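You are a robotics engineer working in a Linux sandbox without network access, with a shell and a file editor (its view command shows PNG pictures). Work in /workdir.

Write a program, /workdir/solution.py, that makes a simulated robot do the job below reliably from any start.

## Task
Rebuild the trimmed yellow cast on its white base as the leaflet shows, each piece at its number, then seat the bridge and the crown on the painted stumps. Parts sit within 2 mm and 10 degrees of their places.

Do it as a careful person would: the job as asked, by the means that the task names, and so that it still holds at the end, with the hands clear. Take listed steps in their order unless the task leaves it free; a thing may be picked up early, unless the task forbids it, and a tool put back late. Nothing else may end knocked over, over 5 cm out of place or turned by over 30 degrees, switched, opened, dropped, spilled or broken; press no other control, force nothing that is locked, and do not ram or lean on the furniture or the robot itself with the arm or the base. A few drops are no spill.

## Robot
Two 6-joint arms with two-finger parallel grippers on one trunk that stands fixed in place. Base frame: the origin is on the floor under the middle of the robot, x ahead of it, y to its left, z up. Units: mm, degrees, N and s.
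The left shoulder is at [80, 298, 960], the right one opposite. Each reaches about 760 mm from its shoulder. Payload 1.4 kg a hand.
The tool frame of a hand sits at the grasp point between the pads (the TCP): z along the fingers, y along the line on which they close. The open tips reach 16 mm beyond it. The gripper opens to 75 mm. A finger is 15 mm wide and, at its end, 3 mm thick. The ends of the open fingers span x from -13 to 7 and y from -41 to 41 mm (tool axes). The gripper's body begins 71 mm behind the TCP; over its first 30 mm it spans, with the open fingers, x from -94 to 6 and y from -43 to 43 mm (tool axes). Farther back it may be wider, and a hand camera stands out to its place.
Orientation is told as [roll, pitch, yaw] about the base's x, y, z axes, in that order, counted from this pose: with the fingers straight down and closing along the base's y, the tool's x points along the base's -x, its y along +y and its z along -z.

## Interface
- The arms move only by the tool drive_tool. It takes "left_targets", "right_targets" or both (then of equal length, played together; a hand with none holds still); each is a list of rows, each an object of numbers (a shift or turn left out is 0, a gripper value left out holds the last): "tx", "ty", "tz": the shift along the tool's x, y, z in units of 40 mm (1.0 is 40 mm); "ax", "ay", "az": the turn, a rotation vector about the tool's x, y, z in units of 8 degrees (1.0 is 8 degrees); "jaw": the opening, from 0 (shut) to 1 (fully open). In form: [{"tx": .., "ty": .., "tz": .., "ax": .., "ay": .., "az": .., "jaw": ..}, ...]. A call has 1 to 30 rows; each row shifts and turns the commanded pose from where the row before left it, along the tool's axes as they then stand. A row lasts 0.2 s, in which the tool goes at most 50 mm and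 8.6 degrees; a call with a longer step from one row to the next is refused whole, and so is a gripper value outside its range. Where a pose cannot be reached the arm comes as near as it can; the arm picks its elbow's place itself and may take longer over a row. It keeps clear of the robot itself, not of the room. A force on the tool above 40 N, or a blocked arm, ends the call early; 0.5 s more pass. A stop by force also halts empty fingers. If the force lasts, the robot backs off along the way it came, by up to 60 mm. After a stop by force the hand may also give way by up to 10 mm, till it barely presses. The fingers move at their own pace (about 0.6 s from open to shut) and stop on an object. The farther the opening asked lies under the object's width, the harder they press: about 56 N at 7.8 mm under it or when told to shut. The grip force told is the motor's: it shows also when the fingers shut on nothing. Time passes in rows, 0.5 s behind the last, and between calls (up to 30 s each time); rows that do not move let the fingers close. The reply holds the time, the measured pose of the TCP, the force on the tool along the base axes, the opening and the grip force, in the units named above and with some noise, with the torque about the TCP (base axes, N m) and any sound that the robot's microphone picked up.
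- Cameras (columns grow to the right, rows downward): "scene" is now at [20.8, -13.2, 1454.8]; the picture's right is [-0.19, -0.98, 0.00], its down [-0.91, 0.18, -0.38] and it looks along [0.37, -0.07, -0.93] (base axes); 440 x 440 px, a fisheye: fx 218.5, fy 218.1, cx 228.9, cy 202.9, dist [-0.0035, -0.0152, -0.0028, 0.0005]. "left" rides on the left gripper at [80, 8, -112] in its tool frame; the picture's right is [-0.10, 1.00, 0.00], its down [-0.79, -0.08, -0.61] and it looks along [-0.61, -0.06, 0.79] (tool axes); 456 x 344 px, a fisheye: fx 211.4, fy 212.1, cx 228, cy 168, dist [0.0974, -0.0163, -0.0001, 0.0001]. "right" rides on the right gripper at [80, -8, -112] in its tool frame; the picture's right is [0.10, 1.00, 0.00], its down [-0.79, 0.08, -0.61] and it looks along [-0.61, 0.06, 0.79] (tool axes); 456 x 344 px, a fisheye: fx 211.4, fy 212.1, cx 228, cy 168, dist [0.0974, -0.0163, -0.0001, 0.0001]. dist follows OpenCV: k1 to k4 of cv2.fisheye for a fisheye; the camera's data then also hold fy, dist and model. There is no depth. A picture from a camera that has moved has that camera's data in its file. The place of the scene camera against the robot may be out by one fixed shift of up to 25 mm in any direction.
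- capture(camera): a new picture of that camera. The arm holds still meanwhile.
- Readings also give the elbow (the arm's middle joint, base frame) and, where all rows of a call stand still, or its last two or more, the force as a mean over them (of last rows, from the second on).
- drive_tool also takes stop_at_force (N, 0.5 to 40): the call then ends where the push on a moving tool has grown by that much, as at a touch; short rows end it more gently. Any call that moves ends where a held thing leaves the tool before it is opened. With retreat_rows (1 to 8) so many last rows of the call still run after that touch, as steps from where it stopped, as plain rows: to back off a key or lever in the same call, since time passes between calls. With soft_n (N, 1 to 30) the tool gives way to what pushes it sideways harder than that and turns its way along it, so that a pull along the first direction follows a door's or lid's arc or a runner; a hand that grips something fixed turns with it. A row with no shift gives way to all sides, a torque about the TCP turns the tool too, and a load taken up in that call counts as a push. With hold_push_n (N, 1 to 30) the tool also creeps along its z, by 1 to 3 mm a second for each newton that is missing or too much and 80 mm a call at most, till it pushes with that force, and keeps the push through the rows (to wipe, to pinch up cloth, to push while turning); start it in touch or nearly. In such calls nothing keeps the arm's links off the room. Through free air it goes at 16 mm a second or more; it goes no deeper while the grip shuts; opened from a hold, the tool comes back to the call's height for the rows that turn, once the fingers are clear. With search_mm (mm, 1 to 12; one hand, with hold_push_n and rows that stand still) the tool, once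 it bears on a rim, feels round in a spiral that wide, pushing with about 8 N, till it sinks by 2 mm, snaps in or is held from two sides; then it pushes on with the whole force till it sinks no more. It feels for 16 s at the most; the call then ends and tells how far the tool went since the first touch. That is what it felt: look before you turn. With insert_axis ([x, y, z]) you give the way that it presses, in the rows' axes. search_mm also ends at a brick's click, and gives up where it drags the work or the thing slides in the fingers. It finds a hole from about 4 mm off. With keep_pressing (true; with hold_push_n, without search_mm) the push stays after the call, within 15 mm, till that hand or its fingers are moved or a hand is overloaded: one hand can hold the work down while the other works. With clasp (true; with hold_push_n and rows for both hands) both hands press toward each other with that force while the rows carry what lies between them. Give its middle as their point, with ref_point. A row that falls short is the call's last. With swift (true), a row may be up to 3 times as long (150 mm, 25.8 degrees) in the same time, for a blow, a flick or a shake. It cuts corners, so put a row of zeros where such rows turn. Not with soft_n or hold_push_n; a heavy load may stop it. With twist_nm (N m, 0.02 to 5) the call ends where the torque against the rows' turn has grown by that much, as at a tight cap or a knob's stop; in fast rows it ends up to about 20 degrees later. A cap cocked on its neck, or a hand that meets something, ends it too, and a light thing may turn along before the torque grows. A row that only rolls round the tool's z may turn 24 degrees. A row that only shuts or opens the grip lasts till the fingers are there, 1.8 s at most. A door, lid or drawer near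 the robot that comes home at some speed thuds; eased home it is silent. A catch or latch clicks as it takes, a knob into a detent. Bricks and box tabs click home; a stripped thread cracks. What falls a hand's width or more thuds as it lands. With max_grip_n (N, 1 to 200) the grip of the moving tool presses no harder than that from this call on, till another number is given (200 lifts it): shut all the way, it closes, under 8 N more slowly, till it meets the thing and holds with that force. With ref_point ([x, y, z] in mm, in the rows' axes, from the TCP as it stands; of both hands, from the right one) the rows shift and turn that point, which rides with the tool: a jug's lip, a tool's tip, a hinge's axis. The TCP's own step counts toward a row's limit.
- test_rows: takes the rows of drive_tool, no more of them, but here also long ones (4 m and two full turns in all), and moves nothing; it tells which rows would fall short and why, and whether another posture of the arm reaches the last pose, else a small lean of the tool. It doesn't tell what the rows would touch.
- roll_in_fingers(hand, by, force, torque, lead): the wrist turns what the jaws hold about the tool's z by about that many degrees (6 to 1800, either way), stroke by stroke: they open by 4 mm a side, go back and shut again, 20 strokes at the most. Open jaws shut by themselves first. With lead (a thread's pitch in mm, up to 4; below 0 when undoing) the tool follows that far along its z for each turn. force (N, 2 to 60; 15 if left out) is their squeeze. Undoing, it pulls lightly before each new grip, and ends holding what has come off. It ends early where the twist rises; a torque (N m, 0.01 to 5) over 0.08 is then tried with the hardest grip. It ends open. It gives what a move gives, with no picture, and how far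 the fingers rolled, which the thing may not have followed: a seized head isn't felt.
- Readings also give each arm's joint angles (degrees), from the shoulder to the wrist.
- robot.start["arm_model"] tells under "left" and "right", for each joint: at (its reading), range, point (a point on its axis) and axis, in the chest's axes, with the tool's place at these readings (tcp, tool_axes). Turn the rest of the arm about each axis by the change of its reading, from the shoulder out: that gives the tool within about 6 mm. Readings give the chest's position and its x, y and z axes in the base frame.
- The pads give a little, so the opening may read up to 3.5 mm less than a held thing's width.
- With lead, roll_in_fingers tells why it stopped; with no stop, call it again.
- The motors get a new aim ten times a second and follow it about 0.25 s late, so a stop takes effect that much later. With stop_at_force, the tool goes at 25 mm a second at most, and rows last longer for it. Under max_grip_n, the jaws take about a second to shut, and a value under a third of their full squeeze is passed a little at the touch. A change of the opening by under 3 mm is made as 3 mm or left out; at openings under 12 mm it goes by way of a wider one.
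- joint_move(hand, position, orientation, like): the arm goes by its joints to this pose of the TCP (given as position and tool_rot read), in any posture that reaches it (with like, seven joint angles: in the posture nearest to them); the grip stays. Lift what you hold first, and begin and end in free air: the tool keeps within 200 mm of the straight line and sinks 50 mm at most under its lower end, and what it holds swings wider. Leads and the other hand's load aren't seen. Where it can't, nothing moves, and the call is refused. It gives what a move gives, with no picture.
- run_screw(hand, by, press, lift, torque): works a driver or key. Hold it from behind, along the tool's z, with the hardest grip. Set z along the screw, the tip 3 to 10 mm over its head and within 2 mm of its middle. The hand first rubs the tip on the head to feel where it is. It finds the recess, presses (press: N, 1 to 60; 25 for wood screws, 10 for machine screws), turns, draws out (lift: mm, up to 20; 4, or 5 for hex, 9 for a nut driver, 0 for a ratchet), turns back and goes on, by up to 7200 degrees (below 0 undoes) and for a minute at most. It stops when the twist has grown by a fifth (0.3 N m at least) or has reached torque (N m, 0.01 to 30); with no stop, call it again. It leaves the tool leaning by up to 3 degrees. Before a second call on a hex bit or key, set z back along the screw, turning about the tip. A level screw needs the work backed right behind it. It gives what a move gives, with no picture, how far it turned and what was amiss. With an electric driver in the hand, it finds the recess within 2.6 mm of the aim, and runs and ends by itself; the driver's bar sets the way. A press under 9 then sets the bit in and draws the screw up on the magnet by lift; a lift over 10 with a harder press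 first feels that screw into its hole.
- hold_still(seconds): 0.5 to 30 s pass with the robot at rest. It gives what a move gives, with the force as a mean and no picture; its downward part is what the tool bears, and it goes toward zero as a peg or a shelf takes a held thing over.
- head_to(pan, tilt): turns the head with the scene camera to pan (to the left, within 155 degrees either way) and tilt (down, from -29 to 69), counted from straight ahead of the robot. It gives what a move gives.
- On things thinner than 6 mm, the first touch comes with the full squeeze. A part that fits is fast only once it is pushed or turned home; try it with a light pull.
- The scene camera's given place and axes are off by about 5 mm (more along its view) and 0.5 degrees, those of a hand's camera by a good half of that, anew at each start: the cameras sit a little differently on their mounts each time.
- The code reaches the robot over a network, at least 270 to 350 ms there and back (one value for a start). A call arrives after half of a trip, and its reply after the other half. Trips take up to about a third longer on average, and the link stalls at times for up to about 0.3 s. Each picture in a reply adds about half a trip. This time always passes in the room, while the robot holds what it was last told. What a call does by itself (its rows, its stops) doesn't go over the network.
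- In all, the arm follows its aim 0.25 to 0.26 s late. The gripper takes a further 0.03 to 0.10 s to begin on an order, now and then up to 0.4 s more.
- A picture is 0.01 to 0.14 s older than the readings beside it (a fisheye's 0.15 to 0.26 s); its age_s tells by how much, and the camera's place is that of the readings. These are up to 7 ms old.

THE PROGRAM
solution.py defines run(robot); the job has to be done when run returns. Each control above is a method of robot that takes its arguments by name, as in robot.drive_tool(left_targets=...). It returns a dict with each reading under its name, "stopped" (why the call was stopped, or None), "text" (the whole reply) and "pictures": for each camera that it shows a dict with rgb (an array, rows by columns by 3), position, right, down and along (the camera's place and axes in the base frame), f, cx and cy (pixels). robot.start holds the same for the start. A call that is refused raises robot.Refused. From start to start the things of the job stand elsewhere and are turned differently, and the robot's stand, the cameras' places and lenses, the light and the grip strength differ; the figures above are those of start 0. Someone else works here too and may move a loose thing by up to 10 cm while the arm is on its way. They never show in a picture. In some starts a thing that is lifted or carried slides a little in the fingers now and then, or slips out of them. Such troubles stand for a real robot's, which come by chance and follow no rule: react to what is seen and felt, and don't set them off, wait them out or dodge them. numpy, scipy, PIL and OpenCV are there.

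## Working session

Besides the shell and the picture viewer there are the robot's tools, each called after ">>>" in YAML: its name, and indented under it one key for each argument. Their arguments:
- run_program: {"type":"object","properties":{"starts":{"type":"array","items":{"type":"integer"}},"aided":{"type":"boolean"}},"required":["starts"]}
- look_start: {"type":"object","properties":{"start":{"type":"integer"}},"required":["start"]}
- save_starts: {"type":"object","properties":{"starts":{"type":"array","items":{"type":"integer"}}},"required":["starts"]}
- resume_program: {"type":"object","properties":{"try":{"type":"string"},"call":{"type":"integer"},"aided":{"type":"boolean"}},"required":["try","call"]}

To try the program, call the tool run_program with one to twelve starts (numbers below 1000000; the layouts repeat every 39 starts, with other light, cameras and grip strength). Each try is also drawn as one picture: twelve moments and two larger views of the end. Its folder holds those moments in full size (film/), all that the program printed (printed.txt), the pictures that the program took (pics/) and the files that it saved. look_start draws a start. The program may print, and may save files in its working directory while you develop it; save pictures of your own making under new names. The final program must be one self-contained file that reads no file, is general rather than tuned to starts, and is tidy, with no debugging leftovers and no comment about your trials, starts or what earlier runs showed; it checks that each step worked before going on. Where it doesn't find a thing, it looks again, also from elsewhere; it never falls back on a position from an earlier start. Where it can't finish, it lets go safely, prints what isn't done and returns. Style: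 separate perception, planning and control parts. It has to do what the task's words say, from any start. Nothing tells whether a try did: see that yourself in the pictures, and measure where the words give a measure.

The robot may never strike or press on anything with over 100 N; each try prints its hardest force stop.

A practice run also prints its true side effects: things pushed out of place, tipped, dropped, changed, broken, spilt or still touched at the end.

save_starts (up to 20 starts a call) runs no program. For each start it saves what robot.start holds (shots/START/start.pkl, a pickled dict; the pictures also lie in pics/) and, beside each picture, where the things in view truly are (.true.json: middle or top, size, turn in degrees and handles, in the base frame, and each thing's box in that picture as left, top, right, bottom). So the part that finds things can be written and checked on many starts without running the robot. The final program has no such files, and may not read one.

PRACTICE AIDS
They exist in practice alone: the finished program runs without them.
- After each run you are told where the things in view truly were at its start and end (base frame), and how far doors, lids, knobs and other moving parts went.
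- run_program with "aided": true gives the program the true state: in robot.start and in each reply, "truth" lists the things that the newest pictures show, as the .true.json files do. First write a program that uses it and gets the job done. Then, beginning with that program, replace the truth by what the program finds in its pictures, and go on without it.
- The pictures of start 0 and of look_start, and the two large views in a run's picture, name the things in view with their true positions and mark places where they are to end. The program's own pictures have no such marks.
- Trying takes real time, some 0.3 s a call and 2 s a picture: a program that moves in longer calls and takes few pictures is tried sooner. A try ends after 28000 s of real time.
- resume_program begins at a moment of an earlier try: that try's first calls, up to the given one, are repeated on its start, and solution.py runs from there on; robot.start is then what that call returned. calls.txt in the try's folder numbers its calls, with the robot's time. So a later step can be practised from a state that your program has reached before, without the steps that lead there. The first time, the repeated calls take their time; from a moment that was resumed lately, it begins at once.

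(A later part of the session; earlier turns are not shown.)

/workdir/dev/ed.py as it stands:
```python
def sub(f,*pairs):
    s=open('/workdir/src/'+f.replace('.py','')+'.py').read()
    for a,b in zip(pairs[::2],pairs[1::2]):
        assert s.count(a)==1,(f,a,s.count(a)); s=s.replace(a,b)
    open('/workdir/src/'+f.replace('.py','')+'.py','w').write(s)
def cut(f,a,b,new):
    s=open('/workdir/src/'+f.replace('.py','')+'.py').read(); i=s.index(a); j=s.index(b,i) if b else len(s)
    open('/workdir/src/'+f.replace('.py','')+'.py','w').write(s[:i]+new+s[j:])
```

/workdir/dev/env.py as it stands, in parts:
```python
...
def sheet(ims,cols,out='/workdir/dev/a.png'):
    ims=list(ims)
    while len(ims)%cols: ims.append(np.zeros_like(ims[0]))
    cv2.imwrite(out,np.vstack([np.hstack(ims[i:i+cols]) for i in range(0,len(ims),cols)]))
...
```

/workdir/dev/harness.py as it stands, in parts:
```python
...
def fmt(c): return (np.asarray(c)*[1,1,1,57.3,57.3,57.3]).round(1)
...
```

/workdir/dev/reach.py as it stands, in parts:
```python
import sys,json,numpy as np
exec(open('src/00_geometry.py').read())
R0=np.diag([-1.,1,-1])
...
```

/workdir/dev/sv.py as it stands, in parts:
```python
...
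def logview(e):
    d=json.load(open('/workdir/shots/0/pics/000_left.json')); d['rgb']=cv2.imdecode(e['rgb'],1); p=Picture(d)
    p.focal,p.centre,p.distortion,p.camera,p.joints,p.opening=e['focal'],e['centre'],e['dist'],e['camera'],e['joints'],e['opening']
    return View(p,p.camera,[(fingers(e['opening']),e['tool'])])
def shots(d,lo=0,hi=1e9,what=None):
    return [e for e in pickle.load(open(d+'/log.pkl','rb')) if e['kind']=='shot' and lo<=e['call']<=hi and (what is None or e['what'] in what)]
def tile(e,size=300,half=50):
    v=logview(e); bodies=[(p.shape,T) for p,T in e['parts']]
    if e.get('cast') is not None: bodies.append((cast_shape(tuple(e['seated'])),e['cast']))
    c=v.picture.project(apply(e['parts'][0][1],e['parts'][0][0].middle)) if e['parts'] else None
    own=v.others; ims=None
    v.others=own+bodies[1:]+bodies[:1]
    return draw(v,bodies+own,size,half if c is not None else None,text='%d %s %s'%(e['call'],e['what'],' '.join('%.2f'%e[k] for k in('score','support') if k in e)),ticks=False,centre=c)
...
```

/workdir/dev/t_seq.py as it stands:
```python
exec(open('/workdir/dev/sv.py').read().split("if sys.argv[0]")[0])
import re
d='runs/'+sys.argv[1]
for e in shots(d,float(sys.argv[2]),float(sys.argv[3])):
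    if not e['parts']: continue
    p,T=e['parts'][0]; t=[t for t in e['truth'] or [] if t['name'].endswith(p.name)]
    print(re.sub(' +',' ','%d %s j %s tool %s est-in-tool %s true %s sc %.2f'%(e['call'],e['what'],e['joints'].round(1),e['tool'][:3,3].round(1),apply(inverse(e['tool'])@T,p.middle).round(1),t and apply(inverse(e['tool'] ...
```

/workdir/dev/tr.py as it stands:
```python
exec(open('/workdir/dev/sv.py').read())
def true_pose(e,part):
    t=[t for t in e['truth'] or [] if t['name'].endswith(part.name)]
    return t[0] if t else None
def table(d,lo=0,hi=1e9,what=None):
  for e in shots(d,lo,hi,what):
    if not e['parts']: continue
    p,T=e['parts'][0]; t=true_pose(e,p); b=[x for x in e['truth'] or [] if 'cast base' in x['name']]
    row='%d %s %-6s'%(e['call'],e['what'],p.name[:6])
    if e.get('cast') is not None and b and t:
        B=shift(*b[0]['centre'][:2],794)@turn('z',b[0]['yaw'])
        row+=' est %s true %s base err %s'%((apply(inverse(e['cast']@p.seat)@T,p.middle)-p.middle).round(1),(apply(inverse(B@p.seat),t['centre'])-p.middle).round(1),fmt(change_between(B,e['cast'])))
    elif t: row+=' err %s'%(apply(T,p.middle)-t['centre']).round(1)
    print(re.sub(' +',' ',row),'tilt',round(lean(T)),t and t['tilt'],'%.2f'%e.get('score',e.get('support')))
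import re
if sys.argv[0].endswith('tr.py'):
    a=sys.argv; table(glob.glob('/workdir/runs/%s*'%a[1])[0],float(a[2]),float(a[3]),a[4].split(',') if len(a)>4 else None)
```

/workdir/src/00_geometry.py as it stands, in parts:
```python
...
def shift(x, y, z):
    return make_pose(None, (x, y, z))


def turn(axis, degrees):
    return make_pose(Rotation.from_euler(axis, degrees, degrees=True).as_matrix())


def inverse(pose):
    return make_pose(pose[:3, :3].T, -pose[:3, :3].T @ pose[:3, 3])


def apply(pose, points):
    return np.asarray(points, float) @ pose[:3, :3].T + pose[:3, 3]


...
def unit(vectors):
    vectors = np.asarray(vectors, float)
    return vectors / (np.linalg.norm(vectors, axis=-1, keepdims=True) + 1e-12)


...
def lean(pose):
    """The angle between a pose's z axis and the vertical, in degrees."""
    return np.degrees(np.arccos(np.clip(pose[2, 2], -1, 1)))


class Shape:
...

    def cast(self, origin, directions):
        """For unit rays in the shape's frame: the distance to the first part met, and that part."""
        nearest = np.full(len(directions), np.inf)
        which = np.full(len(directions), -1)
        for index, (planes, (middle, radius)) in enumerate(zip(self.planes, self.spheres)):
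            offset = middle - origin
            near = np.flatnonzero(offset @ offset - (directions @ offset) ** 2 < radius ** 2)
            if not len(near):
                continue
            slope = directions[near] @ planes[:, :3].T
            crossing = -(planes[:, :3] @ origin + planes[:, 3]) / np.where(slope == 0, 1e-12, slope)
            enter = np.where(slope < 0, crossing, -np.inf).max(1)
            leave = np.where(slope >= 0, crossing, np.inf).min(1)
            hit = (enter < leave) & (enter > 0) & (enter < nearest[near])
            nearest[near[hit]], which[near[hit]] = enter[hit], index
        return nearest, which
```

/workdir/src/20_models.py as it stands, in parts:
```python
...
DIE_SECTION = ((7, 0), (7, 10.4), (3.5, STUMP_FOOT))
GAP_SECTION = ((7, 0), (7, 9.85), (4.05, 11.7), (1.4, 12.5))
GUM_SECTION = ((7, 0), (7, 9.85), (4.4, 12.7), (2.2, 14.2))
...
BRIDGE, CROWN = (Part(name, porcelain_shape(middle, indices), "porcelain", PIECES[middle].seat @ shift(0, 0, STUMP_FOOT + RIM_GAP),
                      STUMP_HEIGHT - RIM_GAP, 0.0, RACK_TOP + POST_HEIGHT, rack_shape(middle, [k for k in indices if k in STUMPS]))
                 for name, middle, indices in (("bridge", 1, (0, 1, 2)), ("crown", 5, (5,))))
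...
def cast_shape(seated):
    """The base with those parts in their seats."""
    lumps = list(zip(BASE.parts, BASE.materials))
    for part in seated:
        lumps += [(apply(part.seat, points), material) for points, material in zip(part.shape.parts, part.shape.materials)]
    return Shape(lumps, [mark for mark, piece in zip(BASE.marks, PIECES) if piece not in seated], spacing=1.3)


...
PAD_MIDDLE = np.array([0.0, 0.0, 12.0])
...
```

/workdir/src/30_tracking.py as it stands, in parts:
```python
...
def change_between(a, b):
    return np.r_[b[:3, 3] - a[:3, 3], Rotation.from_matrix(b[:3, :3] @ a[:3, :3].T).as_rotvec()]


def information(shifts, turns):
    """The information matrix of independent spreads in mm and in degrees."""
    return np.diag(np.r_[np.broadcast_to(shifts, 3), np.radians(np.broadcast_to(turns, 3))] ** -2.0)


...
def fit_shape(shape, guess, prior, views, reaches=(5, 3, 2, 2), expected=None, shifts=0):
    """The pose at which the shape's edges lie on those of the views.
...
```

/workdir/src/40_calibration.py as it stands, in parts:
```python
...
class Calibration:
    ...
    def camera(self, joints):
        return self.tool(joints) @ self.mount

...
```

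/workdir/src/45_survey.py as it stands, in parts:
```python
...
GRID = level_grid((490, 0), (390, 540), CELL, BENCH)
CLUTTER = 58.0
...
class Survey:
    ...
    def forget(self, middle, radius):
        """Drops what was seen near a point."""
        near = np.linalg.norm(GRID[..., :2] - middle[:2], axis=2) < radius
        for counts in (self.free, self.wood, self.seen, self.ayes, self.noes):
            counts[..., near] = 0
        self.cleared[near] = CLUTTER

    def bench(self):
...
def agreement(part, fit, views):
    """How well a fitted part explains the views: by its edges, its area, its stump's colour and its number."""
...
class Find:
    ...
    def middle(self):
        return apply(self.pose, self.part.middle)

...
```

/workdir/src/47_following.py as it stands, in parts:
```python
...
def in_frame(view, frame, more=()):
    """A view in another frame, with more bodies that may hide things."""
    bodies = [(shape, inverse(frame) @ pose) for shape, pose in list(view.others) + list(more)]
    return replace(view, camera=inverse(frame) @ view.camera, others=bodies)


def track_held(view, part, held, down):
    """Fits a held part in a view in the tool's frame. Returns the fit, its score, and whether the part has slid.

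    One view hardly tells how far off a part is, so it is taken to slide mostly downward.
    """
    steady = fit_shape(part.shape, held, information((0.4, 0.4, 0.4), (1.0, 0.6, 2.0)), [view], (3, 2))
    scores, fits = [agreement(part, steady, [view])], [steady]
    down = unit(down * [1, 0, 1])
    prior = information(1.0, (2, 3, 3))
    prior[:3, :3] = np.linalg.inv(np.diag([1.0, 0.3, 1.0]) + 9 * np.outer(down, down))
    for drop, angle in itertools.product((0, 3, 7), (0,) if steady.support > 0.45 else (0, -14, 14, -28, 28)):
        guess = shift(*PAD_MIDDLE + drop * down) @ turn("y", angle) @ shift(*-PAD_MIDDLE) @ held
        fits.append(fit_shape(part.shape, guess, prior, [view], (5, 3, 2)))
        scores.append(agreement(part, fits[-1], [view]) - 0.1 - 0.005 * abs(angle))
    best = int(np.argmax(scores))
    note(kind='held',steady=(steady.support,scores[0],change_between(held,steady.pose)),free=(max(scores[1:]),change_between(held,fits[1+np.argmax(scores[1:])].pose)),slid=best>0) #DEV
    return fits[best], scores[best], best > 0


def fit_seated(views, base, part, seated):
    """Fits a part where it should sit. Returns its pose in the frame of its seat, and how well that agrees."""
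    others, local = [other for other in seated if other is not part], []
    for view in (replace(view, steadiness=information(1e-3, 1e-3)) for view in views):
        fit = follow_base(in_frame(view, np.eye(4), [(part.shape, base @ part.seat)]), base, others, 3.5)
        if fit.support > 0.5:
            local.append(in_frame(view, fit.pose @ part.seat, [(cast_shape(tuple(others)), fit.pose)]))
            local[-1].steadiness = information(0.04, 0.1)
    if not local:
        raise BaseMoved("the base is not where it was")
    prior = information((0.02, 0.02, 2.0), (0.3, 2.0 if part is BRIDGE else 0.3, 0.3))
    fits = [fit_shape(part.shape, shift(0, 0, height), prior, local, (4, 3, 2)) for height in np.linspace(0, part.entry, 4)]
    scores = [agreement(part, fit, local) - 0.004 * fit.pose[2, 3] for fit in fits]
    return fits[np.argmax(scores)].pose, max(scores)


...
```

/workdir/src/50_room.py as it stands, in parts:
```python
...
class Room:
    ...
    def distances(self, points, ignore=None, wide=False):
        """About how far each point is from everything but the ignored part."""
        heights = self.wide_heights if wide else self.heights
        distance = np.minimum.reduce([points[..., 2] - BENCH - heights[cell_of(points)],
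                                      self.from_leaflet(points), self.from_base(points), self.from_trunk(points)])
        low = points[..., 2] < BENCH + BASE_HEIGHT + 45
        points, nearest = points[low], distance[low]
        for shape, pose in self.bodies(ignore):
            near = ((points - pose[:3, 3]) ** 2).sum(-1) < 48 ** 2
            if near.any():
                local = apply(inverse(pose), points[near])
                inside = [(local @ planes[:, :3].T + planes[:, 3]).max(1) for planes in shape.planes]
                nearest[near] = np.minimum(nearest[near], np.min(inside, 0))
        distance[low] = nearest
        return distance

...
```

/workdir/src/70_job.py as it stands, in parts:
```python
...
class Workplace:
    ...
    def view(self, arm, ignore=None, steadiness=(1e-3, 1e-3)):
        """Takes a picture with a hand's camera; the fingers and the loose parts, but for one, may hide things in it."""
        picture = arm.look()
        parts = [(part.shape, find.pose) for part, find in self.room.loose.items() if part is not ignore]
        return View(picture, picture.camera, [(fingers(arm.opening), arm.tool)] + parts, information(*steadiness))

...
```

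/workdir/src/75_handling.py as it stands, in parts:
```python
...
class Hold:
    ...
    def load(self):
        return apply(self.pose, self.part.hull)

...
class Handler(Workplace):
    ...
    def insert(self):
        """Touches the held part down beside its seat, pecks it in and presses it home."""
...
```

View /workdir/dev/a.png

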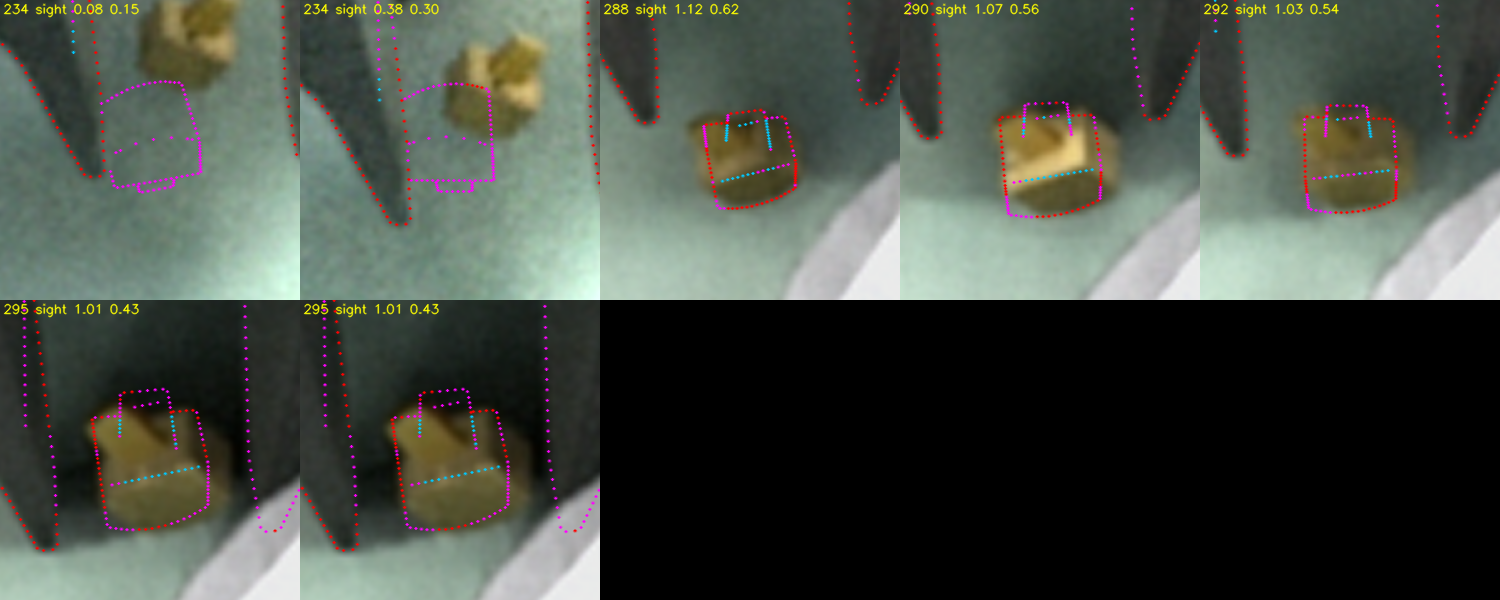

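```bash
cd /workdir && cat > dev/t_cases.py <<'E'
exec(open('/workdir/dev/sv.py').read().split("if sys.argv[0]")[0])
ims=[]
for s,cs in eval(sys.argv[1]):
    S=shots('runs/'+s)
    for c in cs:
        E=[e for e in S if e['call']==c and e['parts']]
        if not E: continue
        e=max(E,key=lambda e:e.get('score',0)); p,T=e['parts'][0]; t=[t for t in e['truth'] or [] if t['name'].endswith(p.name)]
        print(s,c,p.name[:5],'lean %d'%lean(T),'tool %d'%np.degrees(np.arcsin(e['tool'][2,0])),t and (t[0]['tilt'],(apply(T,p.middle)-t[0]['centre']).round()),'%.2f %.2f'%(e['score'],e.get('support',0)))
        ims.append(tile(e,300,float(sys.argv[2]) if len(sys.argv)>2 else 36))
sheet(ims,min(5,len(ims)))
E
python dev/t_cases.py "[('036_start5',[191,243,330,536,563,716]),('036_start2',[531,556,847,853,927,957,986,1006]),('036_start6',[401,493,705])]" 45
```

```text
036_start5 191 blue  lean 0 tool 0 (0, array([ 2.,  1., -3.])) 0.59 0.52
036_start5 243 blue  lean 0 tool -23 (90, array([1., 4., 2.])) 0.80 0.60
036_start5 330 blue  lean 89 tool 37 (90, array([ 2.,  2., -2.])) 1.10 0.87
036_start5 536 long  lean 0 tool -30 (0, array([-14.,   8.,   2.])) 1.07 0.40
036_start5 563 long  lean 1 tool -29 (0, array([-10.,   6.,   2.])) 1.10 0.43
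036_start5 716 molar lean 89 tool 37 (90, array([ 1., -0., -2.])) 1.09 0.77
036_start2 531 molar lean 90 tool 37 (90, array([ 1., -3.,  0.])) 0.84 0.46
036_start2 556 molar lean 89 tool 37 (90, array([ 1., -3., -1.])) 0.90 0.53
036_start2 847 crown lean 0 tool 0 (0, array([ -3.,  -3., -10.])) 0.84 0.58
036_start2 853 crown lean 0 tool 0 (0, array([ 7.,  0., -8.])) 1.10 0.67
036_start2 927 crown lean 179 tool 30 (172, array([ 1.,  1., -4.])) 1.13 0.81
036_start2 957 crown lean 109 tool -40 (90, array([ 3.,  1., -0.])) 1.07 0.75
036_start2 986 crown lean 92 tool -2 (90, array([ 0., -1.,  0.])) 1.03 0.59
036_start2 1006 crown lean 102 tool 32 (90, array([ 1.,  2., -5.])) 0.99 0.72
036_start6 401 gap p lean 179 tool 75 (180, array([ 2., -1.,  0.])) 0.18 0.22
036_start6 493 gap p lean 90 tool 45 (90, array([ -0., -77.,  -1.])) 0.28 0.26
036_start6 705 gap p lean 89 tool 37 (90, array([ 3.,  2., -0.])) 0.87 0.65
```

View /workdir/dev/a.png

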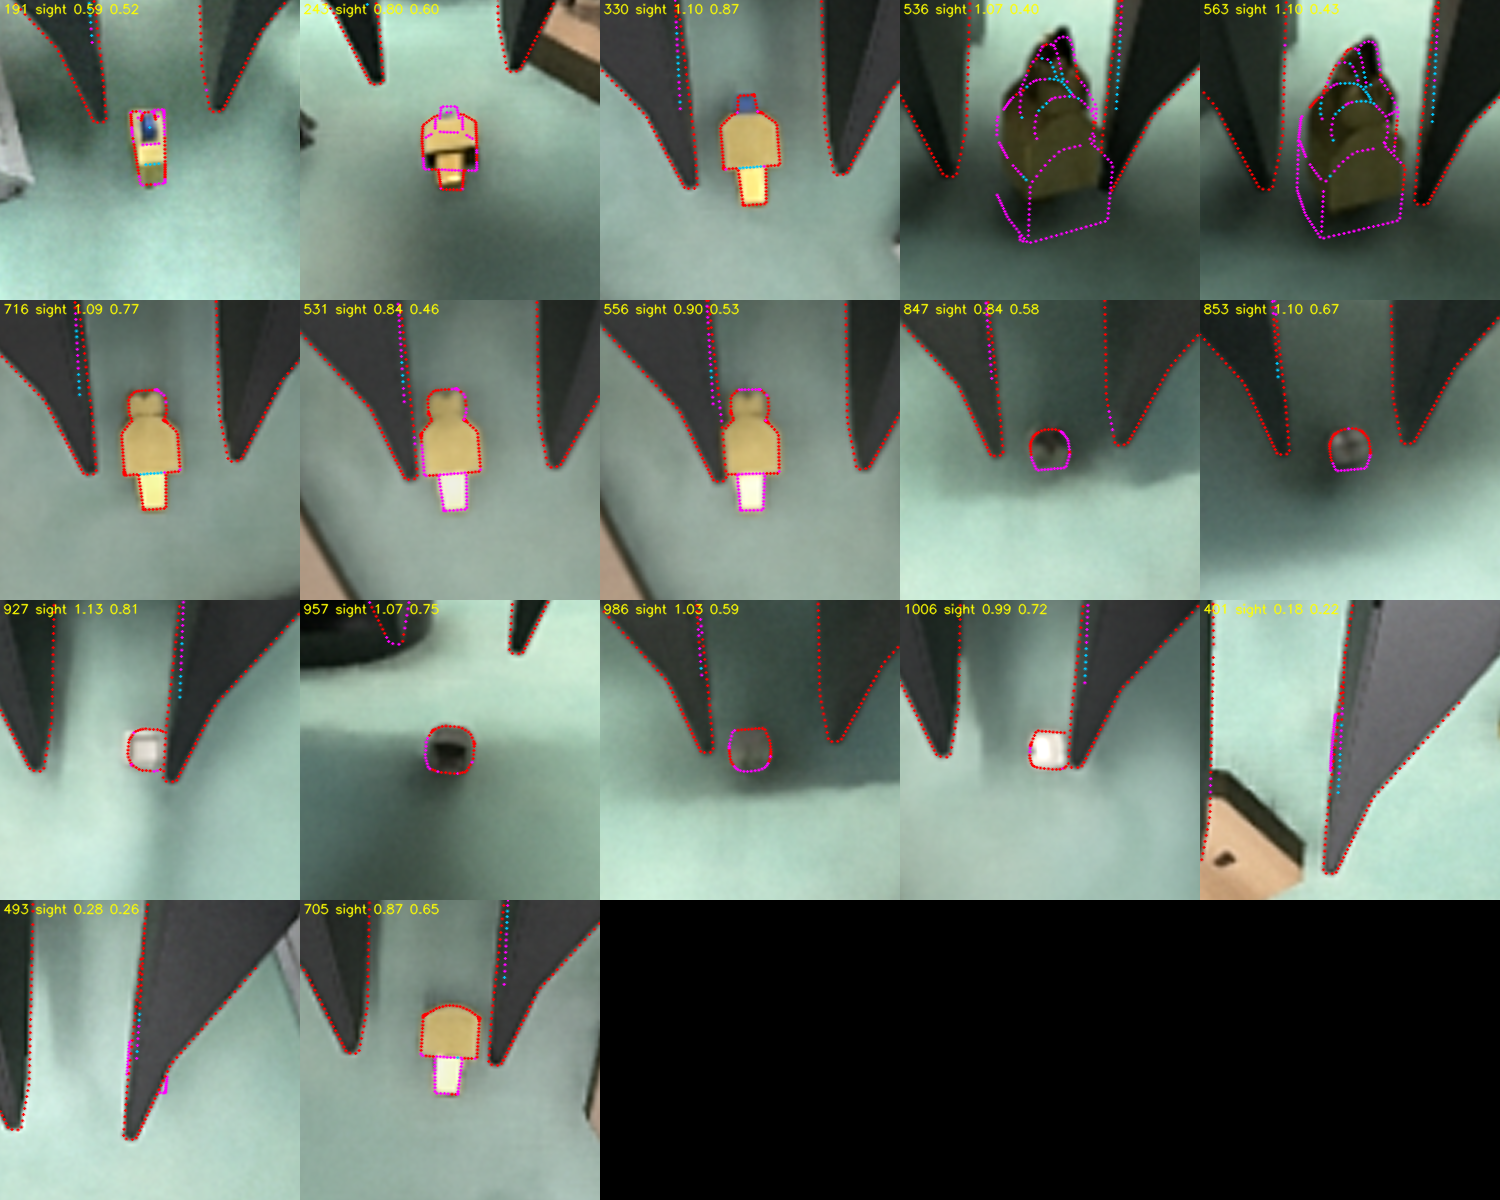

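```bash
cd /workdir && python dev/tr.py 036_start5 526 537 sight; python dev/tr.py 036_start0 619 700 sight,held | cut -c1-70 | head -40;  python dev/t_cases.py "[('036_start5',[530,532,534,878,890]),('036_start0',[624,630,644,653,686]),('036_start2',[700,704,710,714,718])]" 40 >/dev/null
```

```text
531 sight long f err [ 2.2 -2.6 -1.5] tilt 1 0 1.27
533 sight long f err [ 2.1 -1. -1.9] tilt 1 0 1.32
536 sight long f err [-14.4 7.6 2.3] tilt 0 0 1.07
536 sight long f err [-14.4 7.6 2.3] tilt 0 0 1.07
621 sight crown err [ 4.5 -3.5 -2.7] tilt 0 0 0.72
623 sight crown err [ 5.4 -0.6 -1.7] tilt 0 0 0.92
625 sight crown err [ 5.2 -6.4 -4.1] tilt 0 0 0.74
627 sight crown err [ 7. -1.4 -2.2] tilt 0 0 0.84
631 sight crown err [-0.4 -0. 1.5] tilt 0 0 0.81
633 sight crown err [3.4 0.8 0.3] tilt 0 0 0.97
635 sight crown err [2.4 2.2 0.2] tilt 0 0 0.85
637 sight crown err [2.7 2.3 0.5] tilt 0 0 0.85
639 sight crown err [2. 2.1 0.5] tilt 0 0 0.85
641 sight crown err [2. 1.3 0.8] tilt 0 0 0.82
643 sight crown err [2.3 1.1 0.4] tilt 0 0 0.75
645 sight crown err [ 3.2 1.2 -0.1] tilt 0 0 0.84
650 sight crown err [ 2.9 -2.1 -1.2] tilt 0 0 0.83
652 sight crown err [ 5.3 -0.5 -1.6] tilt 0 0 0.79
654 sight crown err [ 3.7 -3. -3.1] tilt 0 0 0.65
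654 sight crown err [ 3.7 -3. -3.1] tilt 0 0 0.65
675 sight crown err [ 4.5 -2.6 -2.8] tilt 0 0 0.76
677 sight crown err [ 6.3 -1. -2.7] tilt 0 0 0.85
680 sight crown err [-1.8 2.3 1.1] tilt 0 0 0.87
682 sight crown err [ 1.3 -1.3 1. ] tilt 0 0 0.89
684 sight crown err [ 0.2 -0.2 1.3] tilt 0 0 0.83
686 sight crown err [ 0.5 -0.2 0.6] tilt 0 0 0.85
690 held crown err [ 2.1 -1.5 0.7] tilt 13 0 0.95
693 held crown est [-2.8 -4.2 17.8] true [-2.3 -3.9 18.7] base err [ 4
695 held crown est [-1.3 -3. 15.1] true [-0.2 -3.1 15.7] base err [ 4.
697 held crown est [ 0.1 -4.3 10.9] true [ 1.2 -4.5 11.7] base err [ 4
699 held crown est [ 0.4 -2. 4.7] true [ 1.2 -3.1 5.7] base err [ 3.5 
```

View /workdir/dev/a.png

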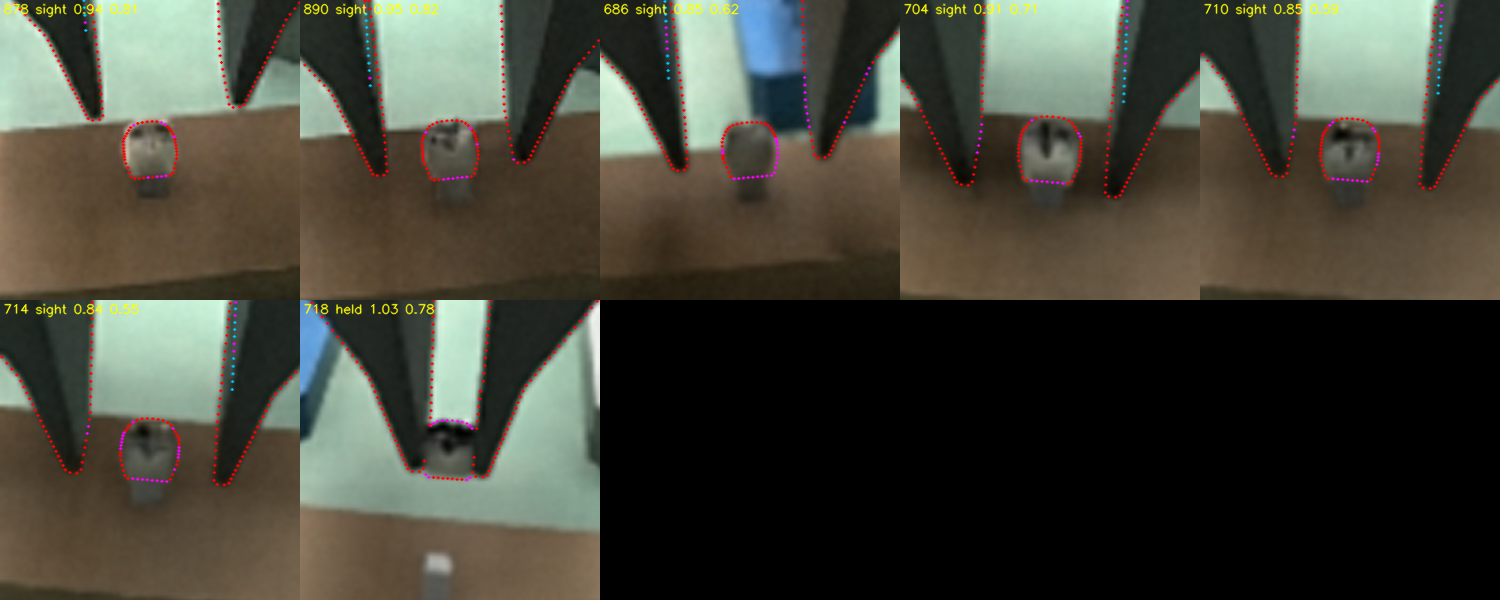

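```bash
cd /workdir && python dev/t_seq.py 036_start5 526 537;python dev/t_seq.py 036_start5 555 564; python dev/t_seq.py 036_start0 619 646;  python dev/t_seq.py 036_start5 345 372; python dev/sv.py 036_start5 526 564 sight 5 60
```

```text
527 check j [ 20. 25.8 120.2 -17.1 64.2 -21.6] tool [486.3 88. 847.2] est-in-tool [ 68.4 9.9 -14.5] true [ 68.9 7.8 -13.7] sc 1.54
531 sight j [ 20.3 51.2 73. 41.2 112.8 52.8] tool [ 534.5 -152.8 803.3] est-in-tool [20.3 -3.4 45.8] true [22.4 -2.5 42.9] sc 1.27
533 sight j [ 20.1 52.1 74.6 38.6 112.8 52.3] tool [ 534.3 -155.6 790.8] est-in-tool [16.3 0.3 34.2] true [17.4 -0. 31.3] sc 1.32
536 sight j [ 20.2 56. 75.7 33. 112.8 52.6] tool [ 536.8 -153.2 756.1] est-in-tool [13.2 -5.2 -9.3] true [ 0.5 -3.3 1. ] sc 1.07
536 sight j [ 20.2 56. 75.7 33. 112.8 52.6] tool [ 536.8 -153.2 756.1] est-in-tool [13.2 -5.2 -9.3] true [ 0.5 -3.3 1. ] sc 1.07
558 sight j [ 20.2 50.6 73.3 41.5 112.3 52.4] tool [ 532.7 -153.3 806.6] est-in-tool [21.1 -1.7 49.4] true [22.7 -1.1 46.4] sc 1.26
560 sight j [ 20. 52.4 74.1 39. 112.3 52.2] tool [ 534. -154.6 789.6] est-in-tool [14.8 -0.9 32.8] true [15.8 -0.6 30.8] sc 1.29
563 sight j [ 20. 56.1 75.5 33.8 112.3 52.2] tool [ 535. -154.2 756. ] est-in-tool [ 8.7 -2. -6. ] true [-0.4 -1.5 1.3] sc 1.10
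563 sight j [ 20. 56.1 75.5 33.8 112.3 52.2] tool [ 535. -154.2 756. ] est-in-tool [ 8.7 -2. -6. ] true [-0.4 -1.5 1.3] sc 1.10
621 sight j [ 22. 75.8 24.7 51. 80.1 -22. ] tool [619.1 65.7 806.7] est-in-tool [15.4 -5.7 41.3] true [18.9 -6.4 36.1] sc 0.72
623 sight j [ 22.6 75.1 30.6 46.3 80.4 -21.3] tool [613.9 61.2 785.8] est-in-tool [ 4.9 4.1 21.9] true [ 7.8 0.7 18.3] sc 0.92
625 sight j [ 22.3 76.9 24.5 50.1 80.3 -21.7] tool [619.3 63.1 797.5] est-in-tool [10.9 -5.4 34.8] true [15.9 -4.6 27.1] sc 0.74
627 sight j [ 22.9 76.1 29.1 46.6 80.5 -21.1] tool [614.9 58.6 784. ] est-in-tool [ 5.1 5.7 20.4] true [ 9.2 1.8 15.5] sc 0.84
631 sight j [ 22.3 77.8 28.3 45. 80.3 -21.6] tool [621.4 62.4 773. ] est-in-tool [ 4.8 -5.9 3.6] true [ 5.4 -5.6 5. ] sc 0.81
633 sight j [ 22.5 71.9 39.1 40.6 80.3 -21.1] tool [609.9 63.7 777.5] est-in-tool [-2. 4.7 14. ] true [-0.2 1.7 13.4] sc 0.97
635 sight j [ 22.5 72. 37.9 40.2 81.3 -21.1] tool [617.8 63.7 784.6] est-in-tool [ 8.2 -1.1 16.5] true [ 8.5 -4.3 16.6] sc 0.85
637 sight j [ 22.5 72.1 36.9 41.9 81.4 -22.2] tool [615.6 65.6 786.4] est-in-tool [ 6.1 -0.7 19.4] true [ 6.5 -4.2 19.7] sc 0.85
639 sight j [ 22.5 72.1 37.9 41.1 81.4 -22.5] tool [614.9 65.8 782.3] est-in-tool [ 3.8 -0.8 16.1] true [ 3.9 -3.8 16.5] sc 0.85
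641 sight j [ 22.5 72.1 37.2 42.5 81.4 -22.5] tool [612.1 67. 783.6] est-in-tool [ 1.1 -0.1 18.6] true [ 1.9 -2.5 19. ] sc 0.82
643 sight j [ 22.6 72.1 37.3 42.3 81.4 -21.2] tool [611.8 66. 783.6] est-in-tool [ 1.6 0.9 19. ] true [ 2.5 -1.5 18.9] sc 0.75
645 sight j [ 22.6 72.1 37. 41.9 81.4 -21.2] tool [614.5 64.9 785.2] est-in-tool [ 4.5 0.3 19.7] true [ 5.7 -2.7 18.9] sc 0.84
352 sight j [-16.4 42.5 111.8 22.8 52.5 84.2] tool [450.5 274.7 780.9] est-in-tool [-16.7 4.4 36.8] true [-14.7 6. 36. ] sc 1.16
354 sight j [-16.4 44.5 112.7 20.2 52.5 84.3] tool [447.1 273.7 767. ] est-in-tool [-10. -0.7 28.3] true [-6.6 1.2 25.2] sc 1.11
357 sight j [-16.4 46.7 111.9 18.2 52.2 84.3] tool [450.7 274.2 756.8] est-in-tool [-1.5 3. 17.2] true [-0.5 4.2 16.6] sc 1.08
359 sight j [-16.4 46.4 112.5 17.5 52.2 84.3] tool [449.8 273.9 757.2] est-in-tool [-2.8 1.8 18.7] true [-0.9 3.4 17. ] sc 1.08
361 sight j [-16.4 46.4 112.5 17.5 52.1 84.2] tool [449.9 273.9 757.4] est-in-tool [-2.8 1.7 18.7] true [-1.1 3.5 17. ] sc 1.06
363 sight j [-16.4 46.4 112.5 17.5 52.1 84.2] tool [449.9 273.8 757.4] est-in-tool [-2.9 1.8 18.8] true [-1.1 3.5 17. ] sc 1.09
365 sight j [-16.4 46.4 112.6 17.5 52.1 84.2] tool [449.9 273.8 757.4] est-in-tool [-2.8 1.7 18.6] true [-1.1 3.5 17. ] sc 1.06
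367 sight j [-16.4 46.4 112.6 17.4 52.1 84.1] tool [449.9 273.8 757.4] est-in-tool [-2.8 1.7 18.5] true [-1.2 3.4 17. ] sc 1.09
369 sight j [-16.4 46.3 112.6 17.3 52. 84.1] tool [449.9 273.8 757.5] est-in-tool [-3. 1.9 18.7] true [-1.2 3.5 17. ] sc 1.09
371 sight j [-16.4 46.4 112.5 17.4 52. 83.9] tool [450. 273.7 757.4] est-in-tool [-3. 1.8 18.6] true [-1.2 3.6 17. ] sc 1.09
```

View /workdir/dev/a.png

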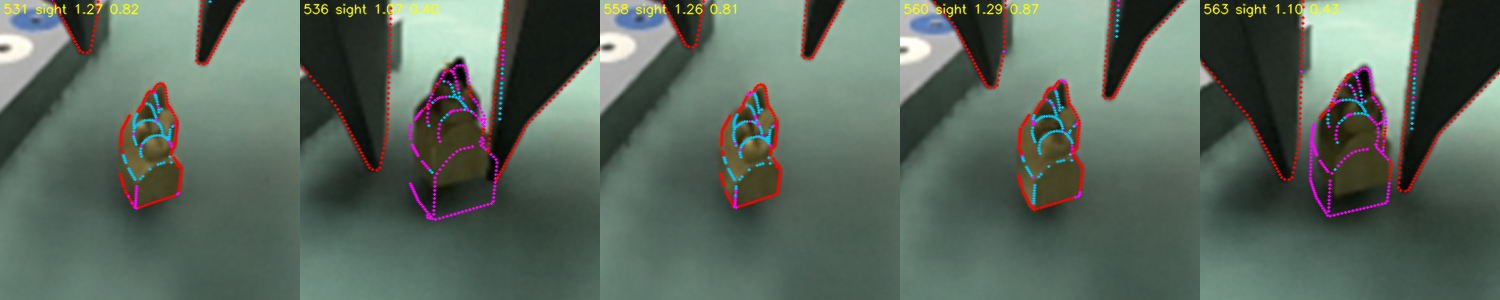

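```bash
cd /workdir && ls -t dev/*.py | head -50 | tr '\n' ' '; ls runs/*/ck_0.pkl | tr '\n' ' '; grep -l "things(" dev/*.py | tr '\n' ' '; ls shots | tr '\n' ' '
```

```text
dev/t_cases.py dev/t_facets.py dev/t_nogrip.py dev/t_seq.py dev/t_put.py dev/t_false.py dev/t_held.py dev/harness.py dev/exp_run.py dev/ed.py dev/fit5.py dev/zv.py dev/t_riv.py dev/t_sights.py dev/t_sight.py dev/t_rest.py dev/t_chk2.py dev/env.py dev/fit4.py dev/t_chk.py dev/t_plan.py dev/t_rel.py dev/t_dest.py dev/t_park.py dev/t.py dev/exp_t.py dev/tr.py dev/sv.py dev/rs.py dev/t_p2.py dev/t_seat.py dev/t_g.py dev/t_reach.py dev/t_cal.py dev/t_id.py dev/ex.py dev/vs.py dev/exp_s.py dev/mk.py dev/cal2.py dev/cal3.py dev/fit3.py dev/fit2.py dev/exp_f.py dev/exp_e.py dev/exp_d.py dev/xlib.py dev/exp_c.py dev/t2.py dev/exp_b.py runs/022_start5/ck_0.pkl runs/023_start2/ck_0.pkl runs/023_start5/ck_0.pkl runs/025_start4/ck_0.pkl runs/026_start0/ck_0.pkl runs/026_start4/ck_0.pkl runs/036_start0/ck_0.pkl runs/036_start2/ck_0.pkl runs/036_start5/ck_0.pkl runs/036_start6/ck_0.pkl dev/env.py dev/fit3.py dev/reach.py dev/t.py dev/t_cal.py dev/t_id.py dev/t_park.py dev/t_reach.py 0 1 10 11 12 13 14 15 16 17 18 19 2 3 4 5 6 7 8 9 
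```

```bash
cd /workdir && cat dev/t_reach.py dev/t_park.py | cut -c1-260; cat dev/t_sights.py; python - <<'E'
import json
for t in json.load(open('shots/7/pics/000_scene.true.json'))['things']: print({k:v for k,v in t.items() if k not in('box',)})
E
```

```text
exec(open('/workdir/dev/env.py').read())
K=[Kinematics(h) for h in ('left','right')]
ang=np.arange(-60,61,5)
for s in range(20):
    b=things(s)['white cast base']; B=shift(*b['centre'][:2],794)@turn('z',b['yaw']); row=''
    for p in PARTS:
        out=[]
        for a in ang:
            for flip in (0,180):
                T=B@p.seat@shift(0,0,4+12)@turn('z',flip)@turn('y',a)@FINGERS_DOWN@shift(0,0,-16)
                for k in K:
                    q=k.solve(T)
                    if k.margin(q)>4 and q[2]>30: out.append((abs(a),a))
        row+=' %4s'%(min(out)[1] if out else '-')
    print(s,row)
exec(open('/workdir/dev/env.py').read())
K=Kinematics('left')
def wall(s):
    th=things(s); t=[v for k,v in th.items() if 'leaflet' in k][0]
    r=Room(); r.leaflet_doubt=0
    r.leaflet=shift(*t['centre'][:2],BENCH)@turn('z',t['yaw'])@shift(0,-96,0)
    return r
for P in ([0,-50,95,45,90,0],[0,-55,105,55,90,0],[0,-45,115,65,90,0],[0,-60,110,60,90,0]):
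  P=np.array(P,float); print(P,[np.round(x) for x in K.chain(P)[1:4]],K.forward(P)[:3,3].round())
  row=[]
  for s in [s for s in range(20) if 'cast leaflet' in things(s)]:
    st=pickle.load(open(f'shots/{s}/start.pkl','rb')); q=np.delete(st['left_joint angles'],2); r=wall(s)
    path=K.forward(np.linspace(q,P,20)); d=r.from_leaflet(carried(path,np.vstack([HAND_BODY,finger_points(75)]))).min(1)
    row.append('%d:%d/%d/%d'%(s,d[0],d.min(),d[-1]))
  print(' '.join(row))
exec(open('/workdir/dev/sv.py').read().split("if sys.argv[0]")[0])
for r in sys.argv[1].split(','):
  for d in glob.glob('runs/%s*'%r):
    E=shots(d,what=['sight'])
    for e in E:
        t=[t for t in e['truth'] or [] if t['name'].endswith(e['parts'][0][0].name)]
        p,T=e['parts'][0]
        print(d[5:8],e['call'],p.name[:5],'%.2f %.2f'%(e['score'],e['support']),t and (apply(T,p.middle)-t[0]['centre']).round(1))
{'name': 'white cast base', 'centre': [542.0, 2.0, 767.0], 'size': [100.0, 100.0, 54.0], 'yaw': -66.0, 'tilt': 0, 'foot_top_z': [740.0, 794.0]}
{'name': 'red die', 'centre': [504.0, -100.0, 754.0], 'size': [10.0, 14.0, 28.0], 'yaw': -145.0, 'tilt': 0, 'foot_top_z': [740.0, 768.0]}
{'name': 'gap piece', 'centre': [504.0, 111.0, 751.0], 'size': [11.0, 14.0, 22.0], 'yaw': 125.0, 'tilt': 0, 'foot_top_z': [740.0, 762.0]}
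{'name': 'blue die', 'centre': [454.0, -101.0, 754.0], 'size': [8.0, 14.0, 28.0], 'yaw': -40.0, 'tilt': 0, 'foot_top_z': [740.0, 768.0]}
{'name': 'short front piece', 'centre': [415.0, 29.0, 760.0], 'size': [31.0, 16.0, 31.0], 'yaw': -46.0, 'tilt': 0, 'foot_top_z': [745.0, 776.0]}
{'name': 'long front piece', 'centre': [482.0, -177.0, 755.0], 'size': [38.0, 18.0, 31.0], 'yaw': 9.0, 'tilt': 0, 'foot_top_z': [740.0, 771.0]}
{'name': 'green die', 'centre': [357.0, 71.0, 754.0], 'size': [11.0, 14.0, 28.0], 'yaw': 118.0, 'tilt': 0, 'foot_top_z': [740.0, 768.0]}
{'name': 'molar piece', 'centre': [555.0, -258.0, 745.0], 'size': [10.0, 14.0, 31.0], 'yaw': -115.0, 'tilt': 90, 'foot_top_z': [740.0, 750.0]}
{'name': 'porcelain bridge', 'centre': [469.0, 83.0, 766.0], 'size': [28.0, 11.0, 9.0], 'yaw': -46.0, 'tilt': 0, 'foot_top_z': [762.0, 771.0]}
{'name': 'wooden die rack', 'centre': [415.0, 29.0, 753.0], 'size': [48.0, 190.0, 27.0], 'yaw': -46.0, 'tilt': 0, 'foot_top_z': [740.0, 767.0]}
```

```bash
cd /workdir && cp -r src dev/src_036 && python - <<'E'
import sys; sys.path.insert(0,'dev')
from ed import *
sub('src/20_models.py','GAP_SECTION = ((7, 0), (7, 9.85), (4.05, 11.7), (1.4, 12.5))','GAP_SECTION = ((7, 0), (7, 9.85), (2.5, 12.45))')
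sub('src/00_geometry.py','''    def cast(self, origin, directions):''','''    def distance(self, points):
        """About how far points of the shape's frame are from it."""
        return np.min([(points @ planes[:, :3].T + planes[:, 3]).max(-1) for planes in self.planes], 0)

    def cast(self, origin, directions):''')
sub('src/50_room.py','''                local = apply(inverse(pose), points[near])
                inside = [(local @ planes[:, :3].T + planes[:, 3]).max(1) for planes in shape.planes]
                nearest[near] = np.minimum(nearest[near], np.min(inside, 0))
''','''                nearest[near] = np.minimum(nearest[near], shape.distance(apply(inverse(pose), points[near])))
''')
sub('src/45_survey.py','''        """Drops what was seen near a point."""
        near = np.linalg.norm(GRID[..., :2] - middle[:2], axis=2) < radius
        for counts in (self.free, self.wood, self.seen, self.ayes, self.noes):
            counts[..., near] = 0
        self.cleared[near] = CLUTTER
''','''        """Drops what was seen of parts near a point."""
        near = np.linalg.norm(GRID[..., :2] - middle[:2], axis=2) < radius
        self.ayes[:, near] = self.noes[:, near] = 0
''')
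cut('src/47_following.py','def track_held','def fit_seated','''def track_held(view, part, held, down):
    """Fits a held part in a view in the tool's frame. Returns the fit, its score, and whether the part has slid.

    One view hardly tells how far off a part is, or how it is pitched. So only a shift across the
    line of sight shows a slide, which is taken to go mostly downward.
    """
    steady = fit_shape(part.shape, held, information((0.4, 0.4, 0.4), (1.0, 0.6, 2.0)), [view], (3, 2))
    options = [(agreement(part, steady, [view]), 0.0, steady)]
    across, down = unit(np.cross((0, 1, 0), apply(held, part.middle) - view.camera[:3, 3])), unit(down * [1, 0, 1])
    spread = np.diag([1.0, 0.3, 1.0]) + 9 * np.outer(down, down)
    prior = information(1.0, (1.0, 0.6, 2.0))
    prior[:3, :3] = np.linalg.inv(spread)
    for slide, angle in itertools.product((0, -3, 3, -6, 6), (0,) if steady.support > 0.35 or part is CROWN else (0, -14, 14, -28, 28)):
        turned = shift(*PAD_MIDDLE) @ turn("y", angle) @ shift(*-PAD_MIDDLE) @ held
        guess = shift(*slide * spread @ across / (across @ spread @ across)) @ turned
        fit = fit_shape(part.shape, guess, prior, [view], (4, 3, 2), turned)
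        seen = abs(change_between(held, fit.pose)[:3] @ across)
        if seen > 1.2 or angle:
            options.append((agreement(part, fit, [view]), 0.1 + 0.01 * seen + 0.25 * bool(angle), fit))
    score, doubt, fit = max(options, key=lambda option: option[0] - option[1])
    note(kind='held',steady=(steady.support,options[0][0],change_between(held,steady.pose)),free=[(s,d,f.support,change_between(held,f.pose)) for s,d,f in options[1:]]) #DEV
    return fit, score, doubt > 0


''')
E
cat > dev/t_track.py <<'E'
exec(open('/workdir/dev/sv.py').read().split("if sys.argv[0]")[0])
import re
N=[]
def note(**k): N.append(k)
def local_of(e):
    v=logview(e); bodies=[] if e['cast'] is None else [(cast_shape(tuple(e['seated'])),e['cast'])]
    return in_frame(replace(v,shaded=True),e['tool'],bodies)
if sys.argv[0].endswith('t_track.py'):
  for d in glob.glob('runs/%s*'%sys.argv[1]):
    S=shots(d); n=0; k=0; first=None
    for a,e in zip(S,S[1:]):
        if e['what']!='held': first=None; continue
        if first is None: first=e['held']; k=0
        k+=1
        if k>7: continue
        p=e['parts'][0][0]; fit,score,slid=track_held(local_of(e),p,first,-e['tool'][2,:3]); n+=1; h=N[-1]
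        best=max(h['free'],key=lambda o:o[0]-o[1],default=None)
        if slid or h['steady'][1]<0.75 or (best and best[0]>h['steady'][1]+0.05):
            print(re.sub(' +',' ','%s %d %s %s sup %.2f sc %.2f | %s'%(d[-6:],e['call'],p.name[:5],'SLID' if slid else '',h['steady'][0],h['steady'][1],best and '%.2f %.2f %s'%(best[0],best[2],fmt(best[3])[[0,2,4]]))))
        if slid: first=fit.pose
    print(d,n)
E
(python dev/t_track.py 036_start[02] > dev/o1.txt &  python dev/t_track.py 036_start[56] > dev/o2.txt; wait); cat dev/o1.txt dev/o2.txt
```

```text
Traceback (most recent call last):
  File "<stdin>", line 3, in <module>
  File "/workdir/dev/ed.py", line 2, in sub
    s=open('/workdir/src/'+f.replace('.py','')+'.py').read()
      ~~~~^^^^^^^^^^^^^^^^^^^^^^^^^^^^^^^^^^^^^^^^^^^
FileNotFoundError: [Errno 2] No such file or directory: '/workdir/src/src/20_models.py'
Traceback (most recent call last):
  File "/workdir/dev/t_track.py", line 17, in <module>
    best=max(h['free'],key=lambda o:o[0]-o[1],default=None)
  File "/workdir/dev/t_track.py", line 17, in <lambda>
    best=max(h['free'],key=lambda o:o[0]-o[1],default=None)
                                    ~^^^
IndexError: invalid index to scalar variable.
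Traceback (most recent call last):
  File "/workdir/dev/t_track.py", line 17, in <module>
    best=max(h['free'],key=lambda o:o[0]-o[1],default=None)
  File "/workdir/dev/t_track.py", line 17, in <lambda>
    best=max(h['free'],key=lambda o:o[0]-o[1],default=None)
                                    ~^^^
IndexError: invalid index to scalar variable.
```

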